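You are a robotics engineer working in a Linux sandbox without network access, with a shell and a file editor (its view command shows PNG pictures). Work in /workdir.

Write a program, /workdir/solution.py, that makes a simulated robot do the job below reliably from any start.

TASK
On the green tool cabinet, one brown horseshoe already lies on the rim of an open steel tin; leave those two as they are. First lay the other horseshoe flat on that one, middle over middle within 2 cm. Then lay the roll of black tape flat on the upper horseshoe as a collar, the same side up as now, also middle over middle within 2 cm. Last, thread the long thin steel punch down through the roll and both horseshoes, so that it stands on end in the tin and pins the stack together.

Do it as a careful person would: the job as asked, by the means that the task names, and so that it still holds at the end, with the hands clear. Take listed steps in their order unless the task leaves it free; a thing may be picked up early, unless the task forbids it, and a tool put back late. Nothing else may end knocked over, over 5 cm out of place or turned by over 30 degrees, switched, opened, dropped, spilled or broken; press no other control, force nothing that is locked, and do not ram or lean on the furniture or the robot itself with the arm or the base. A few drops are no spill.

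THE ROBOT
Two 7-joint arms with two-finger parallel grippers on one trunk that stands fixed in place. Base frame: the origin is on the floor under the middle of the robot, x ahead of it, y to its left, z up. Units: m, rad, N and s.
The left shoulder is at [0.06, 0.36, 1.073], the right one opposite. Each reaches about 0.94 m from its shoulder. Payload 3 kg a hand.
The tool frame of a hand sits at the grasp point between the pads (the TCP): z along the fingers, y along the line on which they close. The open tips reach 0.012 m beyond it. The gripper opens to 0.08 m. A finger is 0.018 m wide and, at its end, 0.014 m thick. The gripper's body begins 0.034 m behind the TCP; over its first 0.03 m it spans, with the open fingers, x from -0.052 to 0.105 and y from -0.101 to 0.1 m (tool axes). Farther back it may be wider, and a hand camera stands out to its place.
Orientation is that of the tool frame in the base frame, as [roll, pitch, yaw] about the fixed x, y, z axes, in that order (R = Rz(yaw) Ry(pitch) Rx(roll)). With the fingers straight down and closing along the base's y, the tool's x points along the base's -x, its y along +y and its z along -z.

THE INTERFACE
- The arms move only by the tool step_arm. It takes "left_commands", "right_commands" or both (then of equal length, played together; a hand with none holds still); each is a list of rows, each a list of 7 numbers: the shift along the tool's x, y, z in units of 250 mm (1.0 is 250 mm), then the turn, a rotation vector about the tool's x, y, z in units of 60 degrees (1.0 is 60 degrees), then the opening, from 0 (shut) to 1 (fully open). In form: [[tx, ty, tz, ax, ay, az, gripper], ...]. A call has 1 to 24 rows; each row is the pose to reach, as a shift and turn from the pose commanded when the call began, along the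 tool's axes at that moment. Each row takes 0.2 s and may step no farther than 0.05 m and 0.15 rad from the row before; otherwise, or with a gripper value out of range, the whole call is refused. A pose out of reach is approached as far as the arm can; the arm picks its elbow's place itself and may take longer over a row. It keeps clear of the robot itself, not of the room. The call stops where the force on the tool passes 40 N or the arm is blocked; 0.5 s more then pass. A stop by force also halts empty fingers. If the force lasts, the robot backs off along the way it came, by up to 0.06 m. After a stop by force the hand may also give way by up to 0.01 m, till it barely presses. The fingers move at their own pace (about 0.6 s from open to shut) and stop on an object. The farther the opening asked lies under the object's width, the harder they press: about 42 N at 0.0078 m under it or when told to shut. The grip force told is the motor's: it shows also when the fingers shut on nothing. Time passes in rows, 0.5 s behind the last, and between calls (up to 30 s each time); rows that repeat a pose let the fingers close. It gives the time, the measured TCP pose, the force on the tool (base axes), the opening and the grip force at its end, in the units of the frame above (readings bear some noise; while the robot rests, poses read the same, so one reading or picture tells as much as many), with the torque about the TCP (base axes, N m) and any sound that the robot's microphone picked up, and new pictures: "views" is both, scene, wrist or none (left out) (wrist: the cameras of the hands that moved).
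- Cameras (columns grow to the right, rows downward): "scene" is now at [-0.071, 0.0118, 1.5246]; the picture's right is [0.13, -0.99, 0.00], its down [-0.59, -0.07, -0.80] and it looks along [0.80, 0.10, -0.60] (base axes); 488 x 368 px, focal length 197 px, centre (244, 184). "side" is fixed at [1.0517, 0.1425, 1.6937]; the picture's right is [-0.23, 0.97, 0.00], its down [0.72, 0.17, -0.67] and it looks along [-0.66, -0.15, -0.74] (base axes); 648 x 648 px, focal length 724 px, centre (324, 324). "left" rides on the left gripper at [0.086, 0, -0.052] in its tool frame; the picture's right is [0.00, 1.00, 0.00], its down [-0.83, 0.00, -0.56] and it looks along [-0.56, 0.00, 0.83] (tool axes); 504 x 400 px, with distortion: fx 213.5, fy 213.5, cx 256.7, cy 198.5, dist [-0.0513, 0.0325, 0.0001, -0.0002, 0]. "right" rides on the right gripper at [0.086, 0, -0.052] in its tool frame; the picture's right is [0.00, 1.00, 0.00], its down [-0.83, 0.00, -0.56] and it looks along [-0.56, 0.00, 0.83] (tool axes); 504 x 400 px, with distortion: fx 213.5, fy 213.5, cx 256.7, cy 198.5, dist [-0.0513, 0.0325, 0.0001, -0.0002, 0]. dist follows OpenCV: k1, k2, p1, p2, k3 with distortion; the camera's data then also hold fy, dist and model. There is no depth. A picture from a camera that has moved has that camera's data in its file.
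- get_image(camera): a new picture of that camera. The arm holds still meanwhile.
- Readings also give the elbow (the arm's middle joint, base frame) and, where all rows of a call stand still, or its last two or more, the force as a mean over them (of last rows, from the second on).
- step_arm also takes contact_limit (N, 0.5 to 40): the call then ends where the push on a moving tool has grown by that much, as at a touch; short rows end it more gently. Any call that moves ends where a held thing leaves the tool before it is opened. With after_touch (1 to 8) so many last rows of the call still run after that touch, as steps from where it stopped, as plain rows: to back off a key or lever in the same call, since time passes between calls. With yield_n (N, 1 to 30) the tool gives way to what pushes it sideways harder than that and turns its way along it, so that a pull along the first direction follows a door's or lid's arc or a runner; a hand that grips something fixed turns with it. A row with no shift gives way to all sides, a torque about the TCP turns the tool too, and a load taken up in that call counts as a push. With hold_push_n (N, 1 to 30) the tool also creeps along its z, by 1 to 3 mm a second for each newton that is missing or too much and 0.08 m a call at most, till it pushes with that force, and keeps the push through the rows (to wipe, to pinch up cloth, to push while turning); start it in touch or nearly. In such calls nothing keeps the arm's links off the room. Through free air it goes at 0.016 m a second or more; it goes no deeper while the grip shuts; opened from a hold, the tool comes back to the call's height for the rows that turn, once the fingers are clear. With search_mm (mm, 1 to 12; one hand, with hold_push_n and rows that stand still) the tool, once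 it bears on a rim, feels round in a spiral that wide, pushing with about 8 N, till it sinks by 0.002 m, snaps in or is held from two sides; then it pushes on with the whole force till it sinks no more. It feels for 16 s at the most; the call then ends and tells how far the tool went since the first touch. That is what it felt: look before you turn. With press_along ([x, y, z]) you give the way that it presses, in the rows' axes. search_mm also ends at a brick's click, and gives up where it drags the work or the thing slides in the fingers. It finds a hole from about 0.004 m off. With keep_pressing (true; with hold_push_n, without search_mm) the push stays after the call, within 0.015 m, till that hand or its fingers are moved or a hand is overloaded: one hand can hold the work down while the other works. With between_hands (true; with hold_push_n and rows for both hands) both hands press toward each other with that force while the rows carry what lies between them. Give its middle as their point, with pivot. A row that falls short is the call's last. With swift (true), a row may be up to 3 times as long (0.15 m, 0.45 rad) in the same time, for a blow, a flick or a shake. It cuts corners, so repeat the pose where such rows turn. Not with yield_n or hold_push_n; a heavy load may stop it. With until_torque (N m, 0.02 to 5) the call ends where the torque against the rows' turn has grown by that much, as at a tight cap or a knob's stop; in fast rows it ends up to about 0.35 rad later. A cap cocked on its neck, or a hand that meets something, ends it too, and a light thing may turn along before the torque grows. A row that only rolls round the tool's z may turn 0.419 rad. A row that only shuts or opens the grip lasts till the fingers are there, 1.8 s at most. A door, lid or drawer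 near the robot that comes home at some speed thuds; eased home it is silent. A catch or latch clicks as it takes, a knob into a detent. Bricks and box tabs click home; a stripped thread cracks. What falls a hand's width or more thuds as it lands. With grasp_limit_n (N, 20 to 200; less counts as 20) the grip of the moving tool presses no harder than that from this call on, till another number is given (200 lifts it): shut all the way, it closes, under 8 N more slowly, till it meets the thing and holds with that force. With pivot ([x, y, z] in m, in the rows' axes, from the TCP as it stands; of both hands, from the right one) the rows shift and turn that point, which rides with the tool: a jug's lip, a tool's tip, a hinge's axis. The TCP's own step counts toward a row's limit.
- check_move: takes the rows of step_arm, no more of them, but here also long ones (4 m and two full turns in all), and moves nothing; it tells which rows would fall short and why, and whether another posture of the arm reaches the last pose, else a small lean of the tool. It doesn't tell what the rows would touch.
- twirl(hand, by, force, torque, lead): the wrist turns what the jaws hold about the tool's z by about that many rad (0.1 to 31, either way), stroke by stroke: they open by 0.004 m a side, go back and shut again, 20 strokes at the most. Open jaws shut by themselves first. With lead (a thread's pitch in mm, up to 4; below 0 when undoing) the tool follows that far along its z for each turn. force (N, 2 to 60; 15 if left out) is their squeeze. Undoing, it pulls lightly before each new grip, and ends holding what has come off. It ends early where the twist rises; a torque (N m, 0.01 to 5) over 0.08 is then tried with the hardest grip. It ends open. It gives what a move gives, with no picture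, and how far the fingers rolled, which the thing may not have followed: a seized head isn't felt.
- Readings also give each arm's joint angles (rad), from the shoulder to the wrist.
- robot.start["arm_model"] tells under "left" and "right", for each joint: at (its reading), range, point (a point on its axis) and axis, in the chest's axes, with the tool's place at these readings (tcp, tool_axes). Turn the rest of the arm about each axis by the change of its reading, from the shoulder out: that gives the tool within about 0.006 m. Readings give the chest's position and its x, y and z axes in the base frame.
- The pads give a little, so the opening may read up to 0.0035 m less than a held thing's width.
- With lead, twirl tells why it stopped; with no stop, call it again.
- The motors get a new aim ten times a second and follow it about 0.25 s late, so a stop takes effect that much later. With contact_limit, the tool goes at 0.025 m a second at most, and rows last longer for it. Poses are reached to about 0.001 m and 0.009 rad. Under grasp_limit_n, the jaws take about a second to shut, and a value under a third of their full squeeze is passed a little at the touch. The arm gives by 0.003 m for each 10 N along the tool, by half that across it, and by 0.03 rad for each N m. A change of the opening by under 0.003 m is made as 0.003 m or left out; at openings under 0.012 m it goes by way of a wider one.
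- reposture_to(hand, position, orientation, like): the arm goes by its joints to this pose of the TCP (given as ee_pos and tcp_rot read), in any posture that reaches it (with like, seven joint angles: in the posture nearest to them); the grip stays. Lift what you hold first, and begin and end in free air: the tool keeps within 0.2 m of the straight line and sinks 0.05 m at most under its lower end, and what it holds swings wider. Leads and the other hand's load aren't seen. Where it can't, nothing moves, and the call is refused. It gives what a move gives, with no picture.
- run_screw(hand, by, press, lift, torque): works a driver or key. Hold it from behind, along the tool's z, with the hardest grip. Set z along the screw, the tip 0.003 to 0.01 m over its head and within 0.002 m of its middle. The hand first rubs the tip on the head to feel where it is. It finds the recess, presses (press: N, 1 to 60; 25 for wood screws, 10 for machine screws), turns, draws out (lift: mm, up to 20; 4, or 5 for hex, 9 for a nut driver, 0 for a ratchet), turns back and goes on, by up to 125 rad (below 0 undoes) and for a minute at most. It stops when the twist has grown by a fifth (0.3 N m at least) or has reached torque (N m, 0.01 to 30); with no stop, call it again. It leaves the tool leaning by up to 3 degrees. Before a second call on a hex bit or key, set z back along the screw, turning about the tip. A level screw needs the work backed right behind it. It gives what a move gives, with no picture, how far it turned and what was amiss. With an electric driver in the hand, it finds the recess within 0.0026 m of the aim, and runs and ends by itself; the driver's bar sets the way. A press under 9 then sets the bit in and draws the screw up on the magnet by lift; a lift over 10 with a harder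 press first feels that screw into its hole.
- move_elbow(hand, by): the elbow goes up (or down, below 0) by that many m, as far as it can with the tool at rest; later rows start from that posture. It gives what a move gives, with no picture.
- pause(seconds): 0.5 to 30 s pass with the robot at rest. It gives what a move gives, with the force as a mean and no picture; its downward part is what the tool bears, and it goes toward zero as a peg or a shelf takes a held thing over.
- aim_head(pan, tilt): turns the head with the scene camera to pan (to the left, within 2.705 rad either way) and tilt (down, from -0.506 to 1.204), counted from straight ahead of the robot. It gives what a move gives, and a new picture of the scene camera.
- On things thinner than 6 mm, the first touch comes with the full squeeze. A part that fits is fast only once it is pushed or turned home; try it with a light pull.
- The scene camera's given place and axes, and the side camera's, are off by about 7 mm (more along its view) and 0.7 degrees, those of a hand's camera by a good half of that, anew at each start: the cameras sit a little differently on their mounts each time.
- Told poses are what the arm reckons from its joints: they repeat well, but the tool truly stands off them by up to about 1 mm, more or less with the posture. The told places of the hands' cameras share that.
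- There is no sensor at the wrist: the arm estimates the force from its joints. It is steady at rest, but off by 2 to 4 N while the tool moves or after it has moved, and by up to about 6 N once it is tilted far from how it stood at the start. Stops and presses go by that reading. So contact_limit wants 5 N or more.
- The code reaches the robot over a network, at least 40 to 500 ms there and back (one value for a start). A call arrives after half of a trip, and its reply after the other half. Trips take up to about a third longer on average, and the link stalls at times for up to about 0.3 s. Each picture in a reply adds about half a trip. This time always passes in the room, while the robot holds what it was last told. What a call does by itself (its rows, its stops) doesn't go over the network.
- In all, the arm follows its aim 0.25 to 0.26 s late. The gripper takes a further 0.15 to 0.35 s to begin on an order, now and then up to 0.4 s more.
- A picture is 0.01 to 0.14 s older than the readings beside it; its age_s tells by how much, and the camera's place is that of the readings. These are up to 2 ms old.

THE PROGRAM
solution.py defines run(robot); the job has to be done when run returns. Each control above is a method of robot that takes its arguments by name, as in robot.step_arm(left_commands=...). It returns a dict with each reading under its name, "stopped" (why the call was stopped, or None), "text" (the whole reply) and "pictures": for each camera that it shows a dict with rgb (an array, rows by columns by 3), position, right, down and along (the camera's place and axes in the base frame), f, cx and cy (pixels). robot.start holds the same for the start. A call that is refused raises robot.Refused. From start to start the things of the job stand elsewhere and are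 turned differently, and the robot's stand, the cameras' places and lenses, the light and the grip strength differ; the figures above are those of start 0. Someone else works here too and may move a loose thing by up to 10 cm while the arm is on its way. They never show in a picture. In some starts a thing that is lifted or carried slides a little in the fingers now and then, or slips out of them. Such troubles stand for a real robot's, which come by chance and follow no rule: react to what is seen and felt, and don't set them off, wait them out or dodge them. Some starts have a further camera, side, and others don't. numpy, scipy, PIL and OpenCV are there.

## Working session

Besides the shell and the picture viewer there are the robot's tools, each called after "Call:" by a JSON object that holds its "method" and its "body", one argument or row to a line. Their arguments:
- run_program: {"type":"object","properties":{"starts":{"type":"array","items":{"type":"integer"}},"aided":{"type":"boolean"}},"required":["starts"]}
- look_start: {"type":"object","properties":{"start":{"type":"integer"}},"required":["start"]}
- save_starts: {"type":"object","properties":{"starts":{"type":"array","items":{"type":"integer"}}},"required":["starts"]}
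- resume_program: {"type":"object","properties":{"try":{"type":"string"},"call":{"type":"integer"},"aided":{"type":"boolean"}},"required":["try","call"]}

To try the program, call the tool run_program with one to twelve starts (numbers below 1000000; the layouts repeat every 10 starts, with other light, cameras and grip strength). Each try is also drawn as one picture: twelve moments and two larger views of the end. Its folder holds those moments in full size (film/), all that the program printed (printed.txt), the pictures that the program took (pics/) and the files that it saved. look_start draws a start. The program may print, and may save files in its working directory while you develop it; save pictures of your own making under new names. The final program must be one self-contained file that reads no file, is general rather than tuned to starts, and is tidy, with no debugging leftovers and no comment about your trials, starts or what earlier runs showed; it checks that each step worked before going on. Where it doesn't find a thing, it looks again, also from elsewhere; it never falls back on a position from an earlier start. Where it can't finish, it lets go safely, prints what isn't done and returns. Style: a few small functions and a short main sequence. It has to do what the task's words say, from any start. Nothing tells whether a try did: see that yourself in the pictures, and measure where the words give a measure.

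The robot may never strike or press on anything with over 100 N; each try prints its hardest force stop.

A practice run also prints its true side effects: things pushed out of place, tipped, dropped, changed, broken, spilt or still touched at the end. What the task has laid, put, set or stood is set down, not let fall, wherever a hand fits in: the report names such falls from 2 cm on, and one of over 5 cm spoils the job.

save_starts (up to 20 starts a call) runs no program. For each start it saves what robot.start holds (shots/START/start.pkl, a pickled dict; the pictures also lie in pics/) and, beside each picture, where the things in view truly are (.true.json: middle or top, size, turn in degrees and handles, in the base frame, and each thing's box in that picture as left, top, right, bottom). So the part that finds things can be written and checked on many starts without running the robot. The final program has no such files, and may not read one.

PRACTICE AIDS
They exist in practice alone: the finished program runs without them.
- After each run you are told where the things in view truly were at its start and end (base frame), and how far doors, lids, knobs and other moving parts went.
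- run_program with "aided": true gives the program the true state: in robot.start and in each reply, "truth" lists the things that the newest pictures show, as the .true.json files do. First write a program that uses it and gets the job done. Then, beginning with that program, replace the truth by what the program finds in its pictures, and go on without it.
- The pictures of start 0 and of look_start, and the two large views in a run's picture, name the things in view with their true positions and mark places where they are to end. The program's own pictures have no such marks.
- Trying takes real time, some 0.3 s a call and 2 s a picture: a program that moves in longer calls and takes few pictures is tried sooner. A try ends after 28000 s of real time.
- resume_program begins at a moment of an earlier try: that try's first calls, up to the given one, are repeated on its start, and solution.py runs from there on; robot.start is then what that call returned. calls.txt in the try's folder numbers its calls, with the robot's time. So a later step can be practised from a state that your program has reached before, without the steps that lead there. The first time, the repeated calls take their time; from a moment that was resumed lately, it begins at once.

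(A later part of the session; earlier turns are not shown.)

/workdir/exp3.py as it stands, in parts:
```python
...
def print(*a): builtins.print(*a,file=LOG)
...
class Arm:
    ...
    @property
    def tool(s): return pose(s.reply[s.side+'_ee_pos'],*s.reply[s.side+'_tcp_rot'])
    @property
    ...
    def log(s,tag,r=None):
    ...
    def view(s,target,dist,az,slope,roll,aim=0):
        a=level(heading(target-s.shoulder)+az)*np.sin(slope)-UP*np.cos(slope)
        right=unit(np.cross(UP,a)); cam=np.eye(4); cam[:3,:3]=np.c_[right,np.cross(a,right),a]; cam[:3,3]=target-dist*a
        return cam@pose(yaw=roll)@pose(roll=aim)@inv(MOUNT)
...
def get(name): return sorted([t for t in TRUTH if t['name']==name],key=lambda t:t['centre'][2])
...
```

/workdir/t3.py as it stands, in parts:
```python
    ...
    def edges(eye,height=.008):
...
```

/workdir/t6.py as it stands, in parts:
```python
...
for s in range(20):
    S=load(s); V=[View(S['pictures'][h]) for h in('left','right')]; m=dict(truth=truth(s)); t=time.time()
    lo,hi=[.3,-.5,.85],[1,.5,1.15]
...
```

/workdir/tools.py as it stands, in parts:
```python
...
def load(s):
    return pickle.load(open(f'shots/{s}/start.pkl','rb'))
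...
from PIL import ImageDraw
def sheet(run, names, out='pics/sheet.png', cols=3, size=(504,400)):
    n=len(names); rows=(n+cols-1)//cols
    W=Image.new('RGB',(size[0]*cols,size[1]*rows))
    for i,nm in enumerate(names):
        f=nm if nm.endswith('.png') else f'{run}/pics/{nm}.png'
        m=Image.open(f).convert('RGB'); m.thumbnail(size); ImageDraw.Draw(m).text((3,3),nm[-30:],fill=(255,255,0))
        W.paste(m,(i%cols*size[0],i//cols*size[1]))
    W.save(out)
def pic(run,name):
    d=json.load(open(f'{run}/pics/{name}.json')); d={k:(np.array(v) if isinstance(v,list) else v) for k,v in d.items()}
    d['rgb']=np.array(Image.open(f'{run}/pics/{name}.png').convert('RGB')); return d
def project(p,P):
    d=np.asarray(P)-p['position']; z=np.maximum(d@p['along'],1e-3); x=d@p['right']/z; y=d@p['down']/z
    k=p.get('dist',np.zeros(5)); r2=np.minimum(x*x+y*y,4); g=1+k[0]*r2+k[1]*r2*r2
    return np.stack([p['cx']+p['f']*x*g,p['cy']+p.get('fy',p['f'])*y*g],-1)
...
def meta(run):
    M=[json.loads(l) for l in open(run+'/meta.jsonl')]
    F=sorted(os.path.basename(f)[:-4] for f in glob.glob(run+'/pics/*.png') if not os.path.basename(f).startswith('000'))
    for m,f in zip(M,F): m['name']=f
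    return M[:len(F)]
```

```bash
cd /workdir && cat > vision.py <<'EOF'
from collections import namedtuple

import cv2
import numpy as np
from scipy.spatial.transform import Rotation

inv, norm, rad = np.linalg.inv, np.linalg.norm, np.radians
AHEAD, UP = np.array([1.0, 0.0, 0.0]), np.array([0.0, 0.0, 1.0])
RANDOM = np.random.default_rng(0)

# Sizes of the things (m). A ring's frame is in the middle of its top, a shoe's toe and the punch's tip are at +x.
SHOE_OUTER, SHOE_INNER, SHOE_HEEL = np.array([0.0635, 0.059, 1]), np.array([0.0445, 0.042, 1]), rad(144)
CORE_INNER, CORE_OUTER, ROLL_OUTER = 0.038, 0.0412, 0.0575
SHOE_HEIGHT, ROLL_HEIGHT, TIN_HEIGHT, LIP_HEIGHT = 0.008, 0.048, 0.06, 0.01
PUNCH_X, PUNCH_R = [-0.095, -0.089, 0.03, 0.095], [0.007, 0.00866, 0.00866, 0.0027]
TRAY_HALF = np.array([0.222, 0.332])


# ---------------------------------------------------------------- geometry

def pose(position=(0, 0, 0), roll=0.0, pitch=0.0, yaw=0.0):
    frame = np.eye(4)
    frame[:3, :3] = Rotation.from_euler("xyz", [roll, pitch, yaw]).as_matrix()
    frame[:3, 3] = position
    return frame


def poses(steps):
    """Frames for rows of a shift and a rotation vector."""
    frames = np.tile(np.eye(4), (len(steps), 1, 1))
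    frames[:, :3, :3] = Rotation.from_rotvec(steps[:, 3:]).as_matrix()
    frames[:, :3, 3] = steps[:, :3]
    return frames


def carry(frame, points):
    return np.asarray(points) @ frame[:3, :3].T + frame[:3, 3]


def shifted(frame, by):
    return pose(by) @ frame


def unit(v):
    return v / norm(v, axis=-1, keepdims=True)


def heading(v):
    return np.arctan2(v[1], v[0])


def level(angle):
    return np.stack([np.cos(angle), np.sin(angle), 0 * angle], axis=-1)


def lattice(xs, ys, zs):
    return np.stack(np.meshgrid(xs, ys, zs), axis=-1).reshape(-1, 3)


def cylinder(top, radius, height):
    rim = top + radius * level(rad(np.arange(0, 360, 20.0)))
    return np.r_[rim, rim - height * UP]


# ---------------------------------------------------------------- vision

def outline(points, outward, height, eye):
    """The outline of a flat part: walls that face the eye show their lower edge."""
    points, outward = np.vstack(points), np.vstack(outward)
    return points - np.outer(((eye - points) * outward).sum(1) > 0, height * UP), outward


def shoe_edges(eye, height=0.007):
    arc = level(np.linspace(-0.98, 0.98, 36) * SHOE_HEEL)
    points, outward = [arc * SHOE_OUTER, arc * SHOE_INNER], [unit(arc / SHOE_OUTER), -unit(arc / SHOE_INNER)]
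    for side in (-1, 1):
        points.append(level(side * SHOE_HEEL) * np.linspace(SHOE_INNER, SHOE_OUTER, 6)[1:-1])
        outward.append([level(side * (SHOE_HEEL + np.pi / 2))] * 4)
    return outline(points, outward, height, eye)


def core_edges(eye):
    circle = level(rad(np.arange(0, 360, 10.0)))
    return np.r_[circle * CORE_OUTER, circle * CORE_INNER], np.r_[circle, -circle]


def tray_edges(eye):
    points, outward = [], []
    for side in level(rad([0, 90, 180, 270])):
        points.append((side + np.outer(np.linspace(-0.95, 0.95, 16), np.cross(UP, side))) * [*TRAY_HALF, 0])
        outward.append([-side] * 16)
    return outline(points, outward, LIP_HEIGHT, eye)


def punch_edges(eye):
    x = np.linspace(-0.088, 0.093, 24)
    points, across = [[-0.095 * AHEAD, 0.095 * AHEAD] * 3], [[AHEAD] * 6]
    toward = unit(eye * [0, 1, 1])
    for corner in np.roll(level(rad(np.arange(22.5, 360, 45))), 1, axis=1):
        if corner @ toward > np.cos(rad(112.5) - 0.008 / norm(eye[1:])):
            points.append(np.outer(x, AHEAD) + np.outer(np.interp(x, PUNCH_X, PUNCH_R), corner))
            across.append([np.cross(toward, AHEAD)] * len(x))
    return np.vstack(points), np.vstack(across)


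Model = namedtuple("Model", "edges tint signed coarse spread")
SHOE = Model(shoe_edges, (7, -5.6, -1.4), True, 0.006, np.array([0.004, 0.004, 0.005, 0, 0, 0.4]))
ROLL = Model(core_edges, (3, 5, -5), True, 0.004, np.array([0.004, 0.004, 0.005, 0, 0, 0]))
TRAY = Model(tray_edges, (-7, 10, -3), True, 0.006, np.array([0.01, 0.01, 0, 0, 0, 0.02]))
PUNCH = Model(punch_edges, (2, 2.5, 2), False, 0.002, np.array([0.015, 0.003, 0, 0, 0, 0.03]))
BLUE = (-0.5, -0.5, 1)


class View:
    """A picture of a hand's camera, with the hand itself masked out."""

    def __init__(self, picture, correction, tool, width):
        told = pose(picture["position"])
        told[:3, :3] = np.c_[picture["right"], picture["down"], picture["along"]]
        self.frame, self.lens = told @ correction, picture
        self.colour = np.log(np.float32(picture["rgb"]) + 10)
        self.hidden = np.zeros(self.colour.shape[:2], np.uint8)
        self.hide(carry(tool, lattice([-0.03, 0.034], [-0.1, 0, 0.1], [-0.033, -0.05])))
        for side in (-1, 1):
            for part in (lattice([-0.01, 0.01], [0.001, 0.016], [0.013, -0.012]),
                         np.r_[lattice([-0.01, 0.01], [0.006, 0.016], [-0.005]), lattice([-0.01, 0.012], [0.014, 0.042], [-0.034])]):
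                self.hide(carry(tool, (part + [0, width / 2, 0]) * [1, side, 1]))

    def pixels(self, local):
        lens = self.lens
        k1, k2 = np.float32(lens.get("dist", [0, 0])[:2])
        depth = np.maximum(local[..., 2], 1e-3)
        x, y = local[..., 0] / depth, local[..., 1] / depth
        r2 = np.minimum(x * x + y * y, 2)
        scale = 1 + r2 * (k1 + r2 * k2)
        return np.float32(lens["cx"] + lens["f"] * scale * x), np.float32(lens["cy"] + lens.get("fy", lens["f"]) * scale * y)

    def hide(self, points):
        spots = np.stack(self.pixels(carry(inv(self.frame), points)), axis=-1)
        cv2.fillConvexPoly(self.hidden, cv2.convexHull(np.int32(spots.round())), 1)

    def layer(self, tint, blur):
        layer = cv2.GaussianBlur(self.colour @ np.float32(tint), (0, 0), blur)
        layer[self.hidden > 0] = np.nan
        return layer

    def sample(self, layer, local):
        return cv2.remap(layer, *self.pixels(local), cv2.INTER_LINEAR, borderValue=np.nan)

    def steps(self, model, eye, gap):
        """A function that gives, for frames of the model, the step of colour across each of its edges."""
        points, outward = model.edges(eye)
        pixel = norm(eye) / self.lens["f"]
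        gap = max(gap, pixel)
        layer = self.layer(model.tint, 0.6 * gap / pixel)
        probes = np.float32(np.r_[points - gap * outward, points + gap * outward])

        def across(frames):
            local = np.float32(inv(self.frame) @ frames)
            local = local[:, :3, :3] @ probes.T + local[:, :3, 3:]
            inside, outside = np.split(self.sample(layer, local.transpose(0, 2, 1)), 2, axis=1)
            return inside - outside if model.signed else abs(inside - outside)
        return across

    def eye(self, frame):
        return carry(inv(frame), self.frame[:3, 3])

    def scorer(self, model, eye, gap):
        across = self.steps(model, eye, gap)
        return lambda frames: np.nan_to_num(np.tanh(across(frames))).mean(1)

    def shows(self, model, frame, least=0.2):
        """The share of the model's edges that the picture bears out."""
        return (self.steps(model, self.eye(frame), 0.001)(frame[None]) > least).mean()


def optimise(scorer, spread, gaps, rounds=6, count=300):
    """Cross-entropy search round zero, from coarse edges to fine ones."""
    spread = np.asarray(spread, float)
    best, cover = np.zeros(len(spread)), np.diag(spread ** 2)
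    for gap in gaps:
        score = scorer(best, gap)
        for _ in range(rounds):
            trials = RANDOM.multivariate_normal(best, cover, count)
            merit = score(trials) - 0.002 * ((trials / (spread + 1e-9)) ** 2).sum(1)
            elite = trials[np.argsort(merit)[-count // 10:]]
            cover = 0.3 * cover + 0.7 * (elite - best).T @ (elite - best) / len(elite)
            best = elite.mean(0)
    return best, score(best[None])[0]


def fit(views, model, frame, spread, about=None):
    """The best match near a frame, which is shifted and turned in the axes of `about`, and its merit."""
    about = frame if about is None else about

    def placed(steps):
        return about @ poses(steps) @ inv(about) @ frame

    def scorer(step, gap):
        scores = [view.scorer(model, view.eye(placed(step[None])[0]), gap) for view in views]
        return lambda steps: np.mean([score(placed(steps)) for score in scores], axis=0)
    step, merit = optimise(scorer, spread, (model.coarse, model.coarse / 2, 0.0005))
    return placed(step[None])[0], merit


def search(views, model, low, high, allowed=lambda frames: True, count=100000):
    """The best match of a level model with its origin in a box."""
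    scores = [view.scorer(model, UP * (view.frame[2, 3] - high[2]), model.coarse) for view in views]
    frames = poses(RANDOM.uniform([*low, 0, 0, -np.pi], [*high, 0, 0, np.pi], (count, 6)))
    for scatter in (2, 1.2, 0.6, 0):
        frames = frames[allowed(frames) & (abs(frames[:, :3, 3] - np.clip(frames[:, :3, 3], low, high)) < 0.005).all(1)]
        merit = np.concatenate([sum(score(part) for score in scores) for part in np.array_split(frames, len(frames) // 3000 + 1)])
        frames = np.repeat(frames[np.argsort(-merit)[:400]], 20, axis=0)
        frames = frames @ poses(RANDOM.normal(0, scatter * model.spread, (len(frames), 6)))
    found = []
    while len(frames) and len(found) < 6:
        found += [fit(views, model, frames[0] @ pose(yaw=turn), model.spread) for turn in (0, np.pi)]
        frames = frames[norm(frames[:, :3, 3] - frames[0, :3, 3], axis=1) > 0.03]
    return max(found, key=lambda match: match[1])[0]


def hand_eye(views, base):
    """The pose of a shoe and the error of the camera's mount that suit all views of it."""
    def placed(view, steps):
        return view.frame @ inv(poses(steps[:, 6:])) @ inv(view.frame) @ base @ poses(steps[:, :6])

    def scorer(step, gap):
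        scores = [view.scorer(SHOE, view.eye(placed(view, step[None])[0]), gap) for view in views]
        return lambda steps: np.mean([score(placed(view, steps)) for score, view in zip(scores, views)], axis=0)
    step, _ = optimise(scorer, [0.006] * 3 + [0, 0, 0.1] + [0.006] * 3 + [0.01] * 3, (0.005, 0.002, 0.0005), 12, 500)
    shoe, correction = poses(step.reshape(2, 6))
    return base @ shoe, correction
EOF
cat > tv.py <<'EOF'
from tools import *
from vision import *
import vision, time
np.set_printoptions(precision=4,suppress=True,linewidth=170)
RUNS=sorted(glob.glob('runs/005_start*'),key=lambda r:int(r.split('start')[1]))
CAL=pickle.load(open('cal.pkl','rb'))
def shoe_frame(t): return pose(np.array(t['centre'])+.004*UP,yaw=rad(t['yaw']+90))@pose([-.0065,0,0])
def things(m,name): return sorted([t for t in m['truth'] if t['name']==name],key=lambda t:t['centre'][2])
def vec(F): return np.r_[F[:3,3]*1000,np.degrees(Rotation.from_matrix(F[:3,:3]).as_rotvec())].round(1)
def mview(r,m,cal=True): return View(pic(r,m['name']),CAL[r,m['side']] if cal else np.eye(4),np.array(m['tools'][m['side']]),m['width'])
def sview(S,h): return View(S['pictures'][h],np.eye(4),pose(S[h+'_ee_pos'],*S[h+'_tcp_rot']),S[h+'_width'])
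def draw(view,model,frame,scale=2,col=(0,255,0),im=None,txt=''):
    if im is None:
        im=view.lens['rgb'].copy(); im[view.hidden>0,2]//=2
        im=cv2.resize(im,None,fx=scale,fy=scale,interpolation=cv2.INTER_CUBIC)
    if model:
        P,_=model.edges(view.eye(frame)); u,v=view.pixels(carry(inv(view.frame)@frame,P))
        for a,b in zip(u,v):
            if abs(a)<2000 and abs(b)<2000: cv2.circle(im,(int((a+.5)*scale),int((b+.5)*scale)),1,col,-1)
    cv2.putText(im,txt,(3,14),0,.45,(255,255,0)); return im
def grid(ims,cols,out='pics/sheet.png'):
    h,w=ims[0].shape[:2]; W=np.zeros((h*((len(ims)+cols-1)//cols),w*cols,3),np.uint8)
    for i,m in enumerate(ims): W[i//cols*h:i//cols*h+h,i%cols*w:i%cols*w+w]=m
    Image.fromarray(W).save(out)
EOF
cat > t7.py <<'EOF'
from tv import *
E=[]
for r in RUNS:
    M=meta(r); T=shoe_frame(things(M[0],'horseshoe')[-1])
    for h in ('left','right'):
        ms=[m for m in M if m['tag']=='calib' and m['side']==h]
        b,c=hand_eye([mview(r,m,False) for m in ms],T@pose(RANDOM.normal(0,.004,3),yaw=.03)); CAL[r,h]=c
        E.append(np.r_[vec(inv(T)@b)[[0,1,2,5]],vec(c),[mview(r,m).shows(SHOE,b) for m in ms]])
print(np.mean(E,0),np.std(E,0),np.min(E,0)[-4:],sep='\n')
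pickle.dump(CAL,open('cal.pkl','wb'))
ims=[]
for r in RUNS:
    M=meta(r); sv=[m for m in M if m['tag']=='survey']; k=[i for i,m in enumerate(M) if m['tag']=='hover punch'][0]
    sv=M[k-2:k]; V=[mview(r,m) for m in sv]; t=time.time()
    P=things(sv[0],'hot punch')[0]; TP=pose(P['centre'],yaw=rad(P['yaw']+90)); base=shoe_frame(things(M[0],'horseshoe')[-1])
    tr=search(V,TRAY,[*(base[:2,3]-TRAY_HALF),.97],[*(base[:2,3]+TRAY_HALF),.97])
    for v in V: v.hide(cylinder(base[:3,3]+.056*UP,.068,.125))
    def inside(f):
        ends=np.stack([(inv(tr)@f@[x,0,0,1])[:,:2] for x in(-.09,.09)]); return (abs(ends)<TRAY_HALF-.004).all((0,2))&(abs(ends.mean(0))<TRAY_HALF-.02).all(1)
    p=search(V,PUNCH,[*(tr[:2,3]-.35),.968],[*(tr[:2,3]+.35),.968],inside,300000)
    p2=search(V,PUNCH,[*(tr[:2,3]-.35),.968],[*(tr[:2,3]+.35),.968],lambda f:inside(f)&(abs(f[:,1,3]-p[1,3])>.05),300000)
    print(r[-7:],'tray',(tr[:2,3]-TP[:2,3]).round(4),np.degrees(heading(tr[:,0])).round(1),[round(v.shows(TRAY,tr),2) for v in V],'punch',vec(inv(TP)@p)[[0,1,5]],np.round([v.shows(PUNCH,p) for v in V],2),np.round([v.shows(PUNCH,p2) for v in V],2),round(time.time()-t,1))
    if len(ims)<6:
        for v in V: ims.append(draw(v,PUNCH,p,im=draw(v,TRAY,tr,col=(255,0,0))))
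grid(ims,2)
EOF
python t7.py
```

```text
[ 0.065   0.275   1.7    -0.06    0.065   0.54   -1.55    0.225   0.1    -0.08    0.9975  0.9806  0.9788  0.9075]
[0.7309 0.6074 0.6731 0.4663 1.78   2.2796 4.4679 0.1785 0.2846 0.199  0.0064 0.0292 0.0265 0.0592]
[0.975  0.8875 0.9125 0.825 ]
_start1 tray [ 0.1267 -0.003 ] 0.2 [np.float64(0.61), np.float64(0.41)] punch [-0.2 -0.5  0.1] [0.99 0.99] [0.93 0.56] 2.3
_start5 tray [ 0.1253 -0.0021] 0.5 [np.float64(0.59), np.float64(0.48)] punch [-2.8 -1.3  0.1] [0.99 1.  ] [0.79 0.92] 2.2
_start6 tray [ 0.1259 -0.0037] 179.6 [np.float64(0.69), np.float64(0.39)] punch [ 0.9 -0.4 -0.4] [0.99 0.97] [0.89 0.85] 1.9
_start7 tray [ 0.1243 -0.001 ] 0.9 [np.float64(0.67), np.float64(0.38)] punch [-3.9 -0.8  0. ] [0.98 0.92] [0.82 0.96] 1.9
_start8 tray [ 0.1261 -0.0013] 0.1 [np.float64(0.58), np.float64(0.48)] punch [-1.   0.5 -0.3] [1.   0.98] [0.97 0.54] 2.3
_start9 tray [ 0.1245 -0.0014] 0.6 [np.float64(0.66), np.float64(0.3)] punch [-14.4   0.1  -0.6] [0.91 0.98] [0.66 0.95] 2.4
start10 tray [ 0.1234 -0.0002] -179.2 [np.float64(0.64), np.float64(0.34)] punch [-3.4  2.1 -0.6] [0.96 0.99] [0.87 0.88] 2.5
start12 tray [ 0.1231 -0.0036] 0.9 [np.float64(0.5), np.float64(0.5)] punch [336.5 184.2  90. ] [0.98 0.95] [1.   0.94] 2.2
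start13 tray [ 0.125  -0.0011] -179.5 [np.float64(0.64), np.float64(0.39)] punch [0.1 0.2 0.2] [1.   0.97] [0.97 0.63] 2.1
start14 tray [ 0.1265 -0.0008] -179.3 [np.float64(0.61), np.float64(0.27)] punch [ 1.5  2.3 -0.4] [0.99 1.  ] [0.89 0.42] 2.2
```

View /workdir/pics/sheet.png

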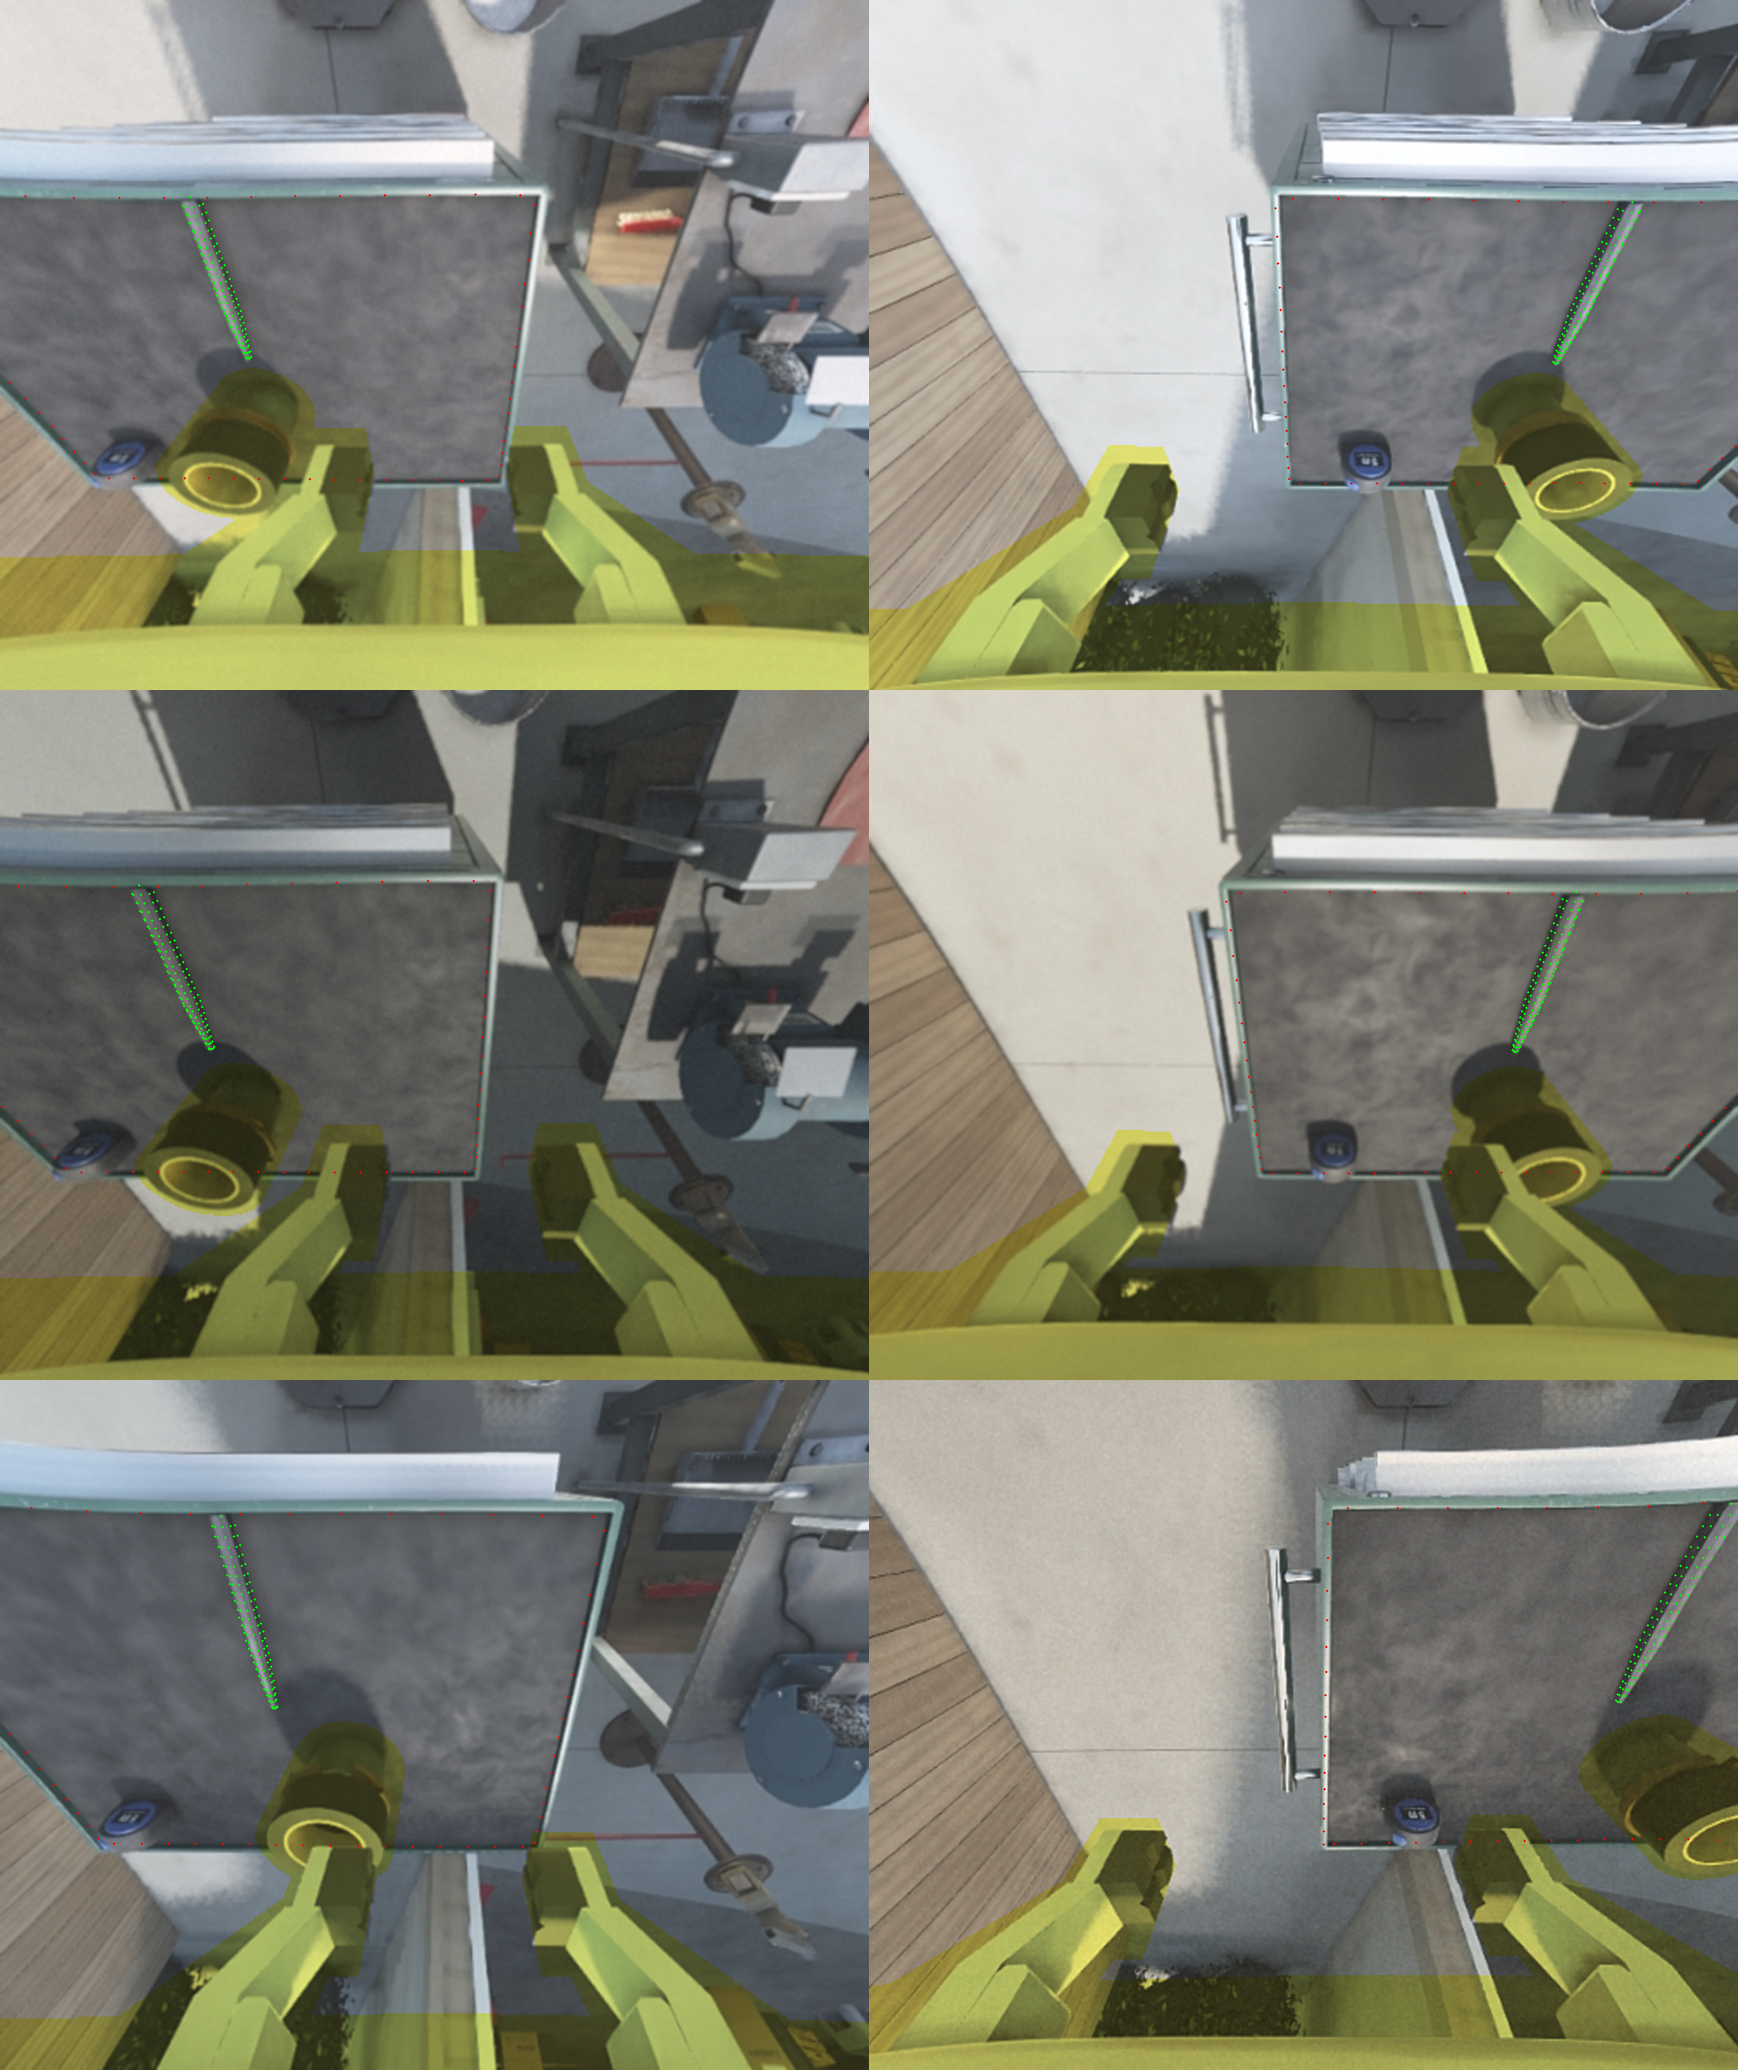

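```bash
cd /workdir && python - <<'EOF'
s=open('vision.py').read()
a=s.index("        self.hide(carry(tool, lattice([-0.03"); b=s.index("    def pixels")
s=s[:a]+'''        self.hide(carry(tool, lattice([-0.03, 0.02], [-0.1, 0, 0.1], [-0.04, -0.05])))
        for part in FINGER:
            for side in (-1, 1):
                self.hide(carry(tool, (part + [0, width / 2, 0]) * [1, side, 1]))

'''+s[b:]
s=s.replace("BLUE = (","FINGER = (lattice([-0.009, 0.009], [0.002, 0.013], [0.011, -0.012]),\n          np.r_[lattice([-0.009, 0.009], [0.008, 0.013], [-0.003]), lattice([-0.009, 0.012], [0.014, 0.028], [-0.036])])\nBLUE = (")
open('vision.py','w').write(s)
EOF
cat > t8.py <<'EOF'
from tv import *
D=[]
for r in RUNS:
    M=meta(r); sv=[m for m in M if m['tag']=='survey'][:2]; V=[mview(r,m) for m in sv]
    P=things(sv[0],'hot punch')[0]; D.append((V,pose([P['centre'][0]+.125,P['centre'][1],.97])))
for tint in ((-7,10,-3),(-10,8,2),(-8,8,1),(-6,8,0)):
  for lh in (.01,.005,0):
    vision.LIP_HEIGHT=lh; E=[]
    for V,T in D:
        f,s=fit(V,TRAY._replace(tint=tint),T,TRAY.spread); E.append(np.r_[vec(inv(T)@f)[[0,1,5]],s])
    print(tint,lh,np.mean(E,0).round(2),np.std(E,0).round(2))
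V,T=D[0]; grid([draw(v,TRAY,T,2,(255,0,0)) for v in V],2)
EOF
python t8.py
```

```text
(-7, 10, -3) 0.01 [ 0.36 -1.48  0.42  0.29] [1.06 1.36 0.37 0.01]
(-7, 10, -3) 0.005 [-1.23 -1.69  0.61  0.22] [1.43 2.47 0.28 0.02]
(-7, 10, -3) 0 [-0.29 -1.53  0.29  0.14] [0.93 3.56 0.5  0.02]
(-10, 8, 2) 0.01 [ 0.05 -1.36  0.35  0.35] [1.2  1.52 0.34 0.02]
(-10, 8, 2) 0.005 [-1.9  -0.69  0.53  0.26] [1.66 3.24 0.25 0.03]
(-10, 8, 2) 0 [-0.77 -0.7   0.49  0.16] [1.18 4.84 0.7  0.02]
(-8, 8, 1) 0.01 [ 1.02  0.79 -0.02  0.39] [0.88 0.82 0.07 0.01]
(-8, 8, 1) 0.005 [-0.21  0.27  0.1   0.38] [1.27 0.43 0.09 0.03]
(-8, 8, 1) 0 [-0.72 -0.1   0.12  0.28] [1.2  0.5  0.18 0.03]
(-6, 8, 0) 0.01 [ 1.64  1.02 -0.03  0.41] [0.8  0.67 0.09 0.03]
(-6, 8, 0) 0.005 [ 0.31  0.09 -0.01  0.49] [1.19 0.39 0.07 0.02]
(-6, 8, 0) 0 [-1.27 -0.01  0.12  0.39] [1.16 0.67 0.12 0.04]
```

View /workdir/pics/sheet.png

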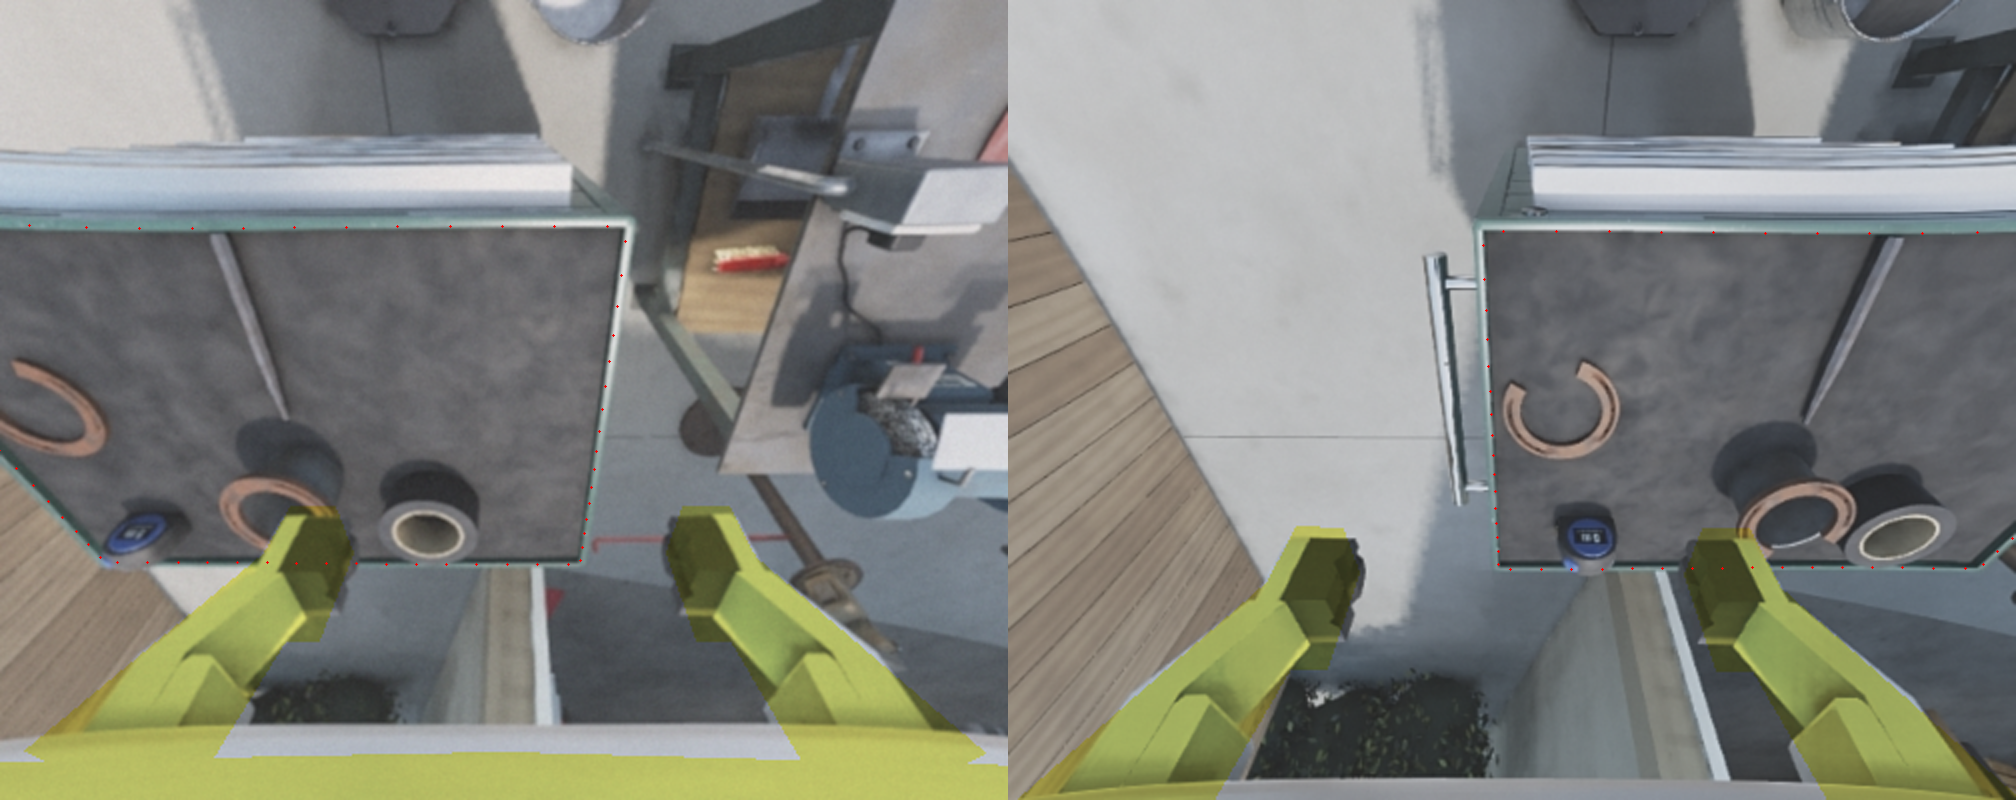

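```bash
cd /workdir && sed -i 's/TRAY = Model(tray_edges, (-7, 10, -3)/TRAY = Model(tray_edges, (-7, 8, 0.5)/; s/return outline(points, outward, LIP_HEIGHT, eye)/return outline(points, outward, LIP_HEIGHT \/ 2, eye)/; s/lattice(\[-0.03, 0.02\], \[-0.1, 0, 0.1\]/lattice([-0.03, 0.024], [-0.1, 0, 0.1]/' vision.py && cat > t9.py <<'EOF'
from tv import *
ims=[]
for kind,model in (('shoe',SHOE),('roll',ROLL)):
  for tag in ('hover','low','gripped','lifted','over','after'):
    E=[];bad=0
    for r in RUNS:
        M=meta(r); base=np.array(things(M[0],'horseshoe')[-1]['centre'])
        for m in M:
            if m['tag']!=tag+' '+kind: continue
            if kind=='shoe':
                c=[t for t in things(m,'horseshoe') if norm(np.array(t['centre'])-base)>.005]
                if not c: continue
                t=c[0]; T=shoe_frame(t)
            else:
                t=things(m,'duct tape')[0]; T=pose(np.array(t['centre'])+.024*UP)
            v=mview(r,m); tool=np.array(m['tools'][m['side']])
            for k in range(3):
                if tag in('lifted','over'):
                    sp=np.array([.005,.002,.005,.06,.1,.05]); f0=tool@poses(RANDOM.normal(0,sp)[None])[0]@inv(tool)@T
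                    f,s=fit([v],model,f0,sp,tool)
                else:
                    f0=T@poses(RANDOM.normal(0,model.spread*[1,1,0,1,1,.2])[None])[0]; f,s=fit([v],model,f0,model.spread*[1,1,0,1,1,.3])
                d=carry(inv(tool),f[:3,3])-carry(inv(tool),T[:3,3]); tilt=np.degrees(np.arccos(min(f[2,2],1)))
                E.append(np.r_[d*1000*[1,np.sign(carry(inv(tool),T[:3,3])[1]),1],tilt-abs(t['tilt']),v.shows(model,f)])
                if norm(d)>.005 and len(ims)<12 and k==0: ims.append(draw(v,model,f,1,im=draw(v,model,T,1,(255,0,0)),txt=f'{r[-7:]} {m["tag"]} {E[-1].round(1)}'))
    E=np.array(E); print(kind,tag,len(E),E.mean(0).round(2),E.std(0).round(2),abs(E).max(0)[:4].round(1),E[:,4].min().round(2))
if ims: grid(ims,4)
EOF
python t9.py
```

```text
shoe hover 30 [-0.9  -0.07 -0.    0.    0.97] [1.26 0.44 0.01 0.   0.05] [2.3 0.7 0.  0. ] 0.82
shoe low 30 [-0.87 -0.13  0.    0.    0.78] [1.08 0.64 0.   0.   0.09] [2.3 1.2 0.  0. ] 0.56
shoe gripped 30 [-0.97 -0.16  0.    0.    0.64] [1.01 0.89 0.01 0.   0.07] [2.4 2.1 0.  0. ] 0.49
shoe lifted 30 [-0.96 -0.13  0.3   2.9   0.55] [1.34 0.84 3.46 4.16 0.12] [ 4.   3.  11.6 16.9] 0.34
shoe over 30 [-0.76  0.05 -0.38  0.36  0.63] [1.15 0.64 1.11 0.68 0.05] [2.3 1.5 3.2 2.3] 0.55
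shoe after 30 [-0.12  0.31  0.    0.    0.63] [1.82 0.66 0.   0.   0.09] [4.9 2.  0.  0. ] 0.46
roll hover 36 [-0.47  0.19  0.    0.    0.95] [0.52 0.83 0.   0.   0.04] [1.3 1.8 0.  0. ] 0.89
roll low 36 [-0.93  0.3  -0.    0.    0.82] [0.62 0.96 0.   0.   0.07] [1.8 2.  0.  0. ] 0.67
roll gripped 33 [-1.45  0.34  0.    0.    0.61] [1.42 1.52 0.   0.   0.11] [2.8 3.5 0.  0. ] 0.4
roll lifted 30 [-0.86  0.94  0.08  1.62  0.6 ] [4.58 1.08 2.76 3.46 0.18] [21.6  2.8 13.  16.8] 0.07
roll over 30 [-1.92  0.76  0.26  0.49  0.67] [2.71 0.83 1.56 0.84 0.12] [15.5  2.1  6.5  4.2] 0.4
roll after 33 [-0.79  0.55 -0.    0.    0.84] [0.87 1.07 0.   0.   0.06] [2.  2.2 0.  0. ] 0.68
```

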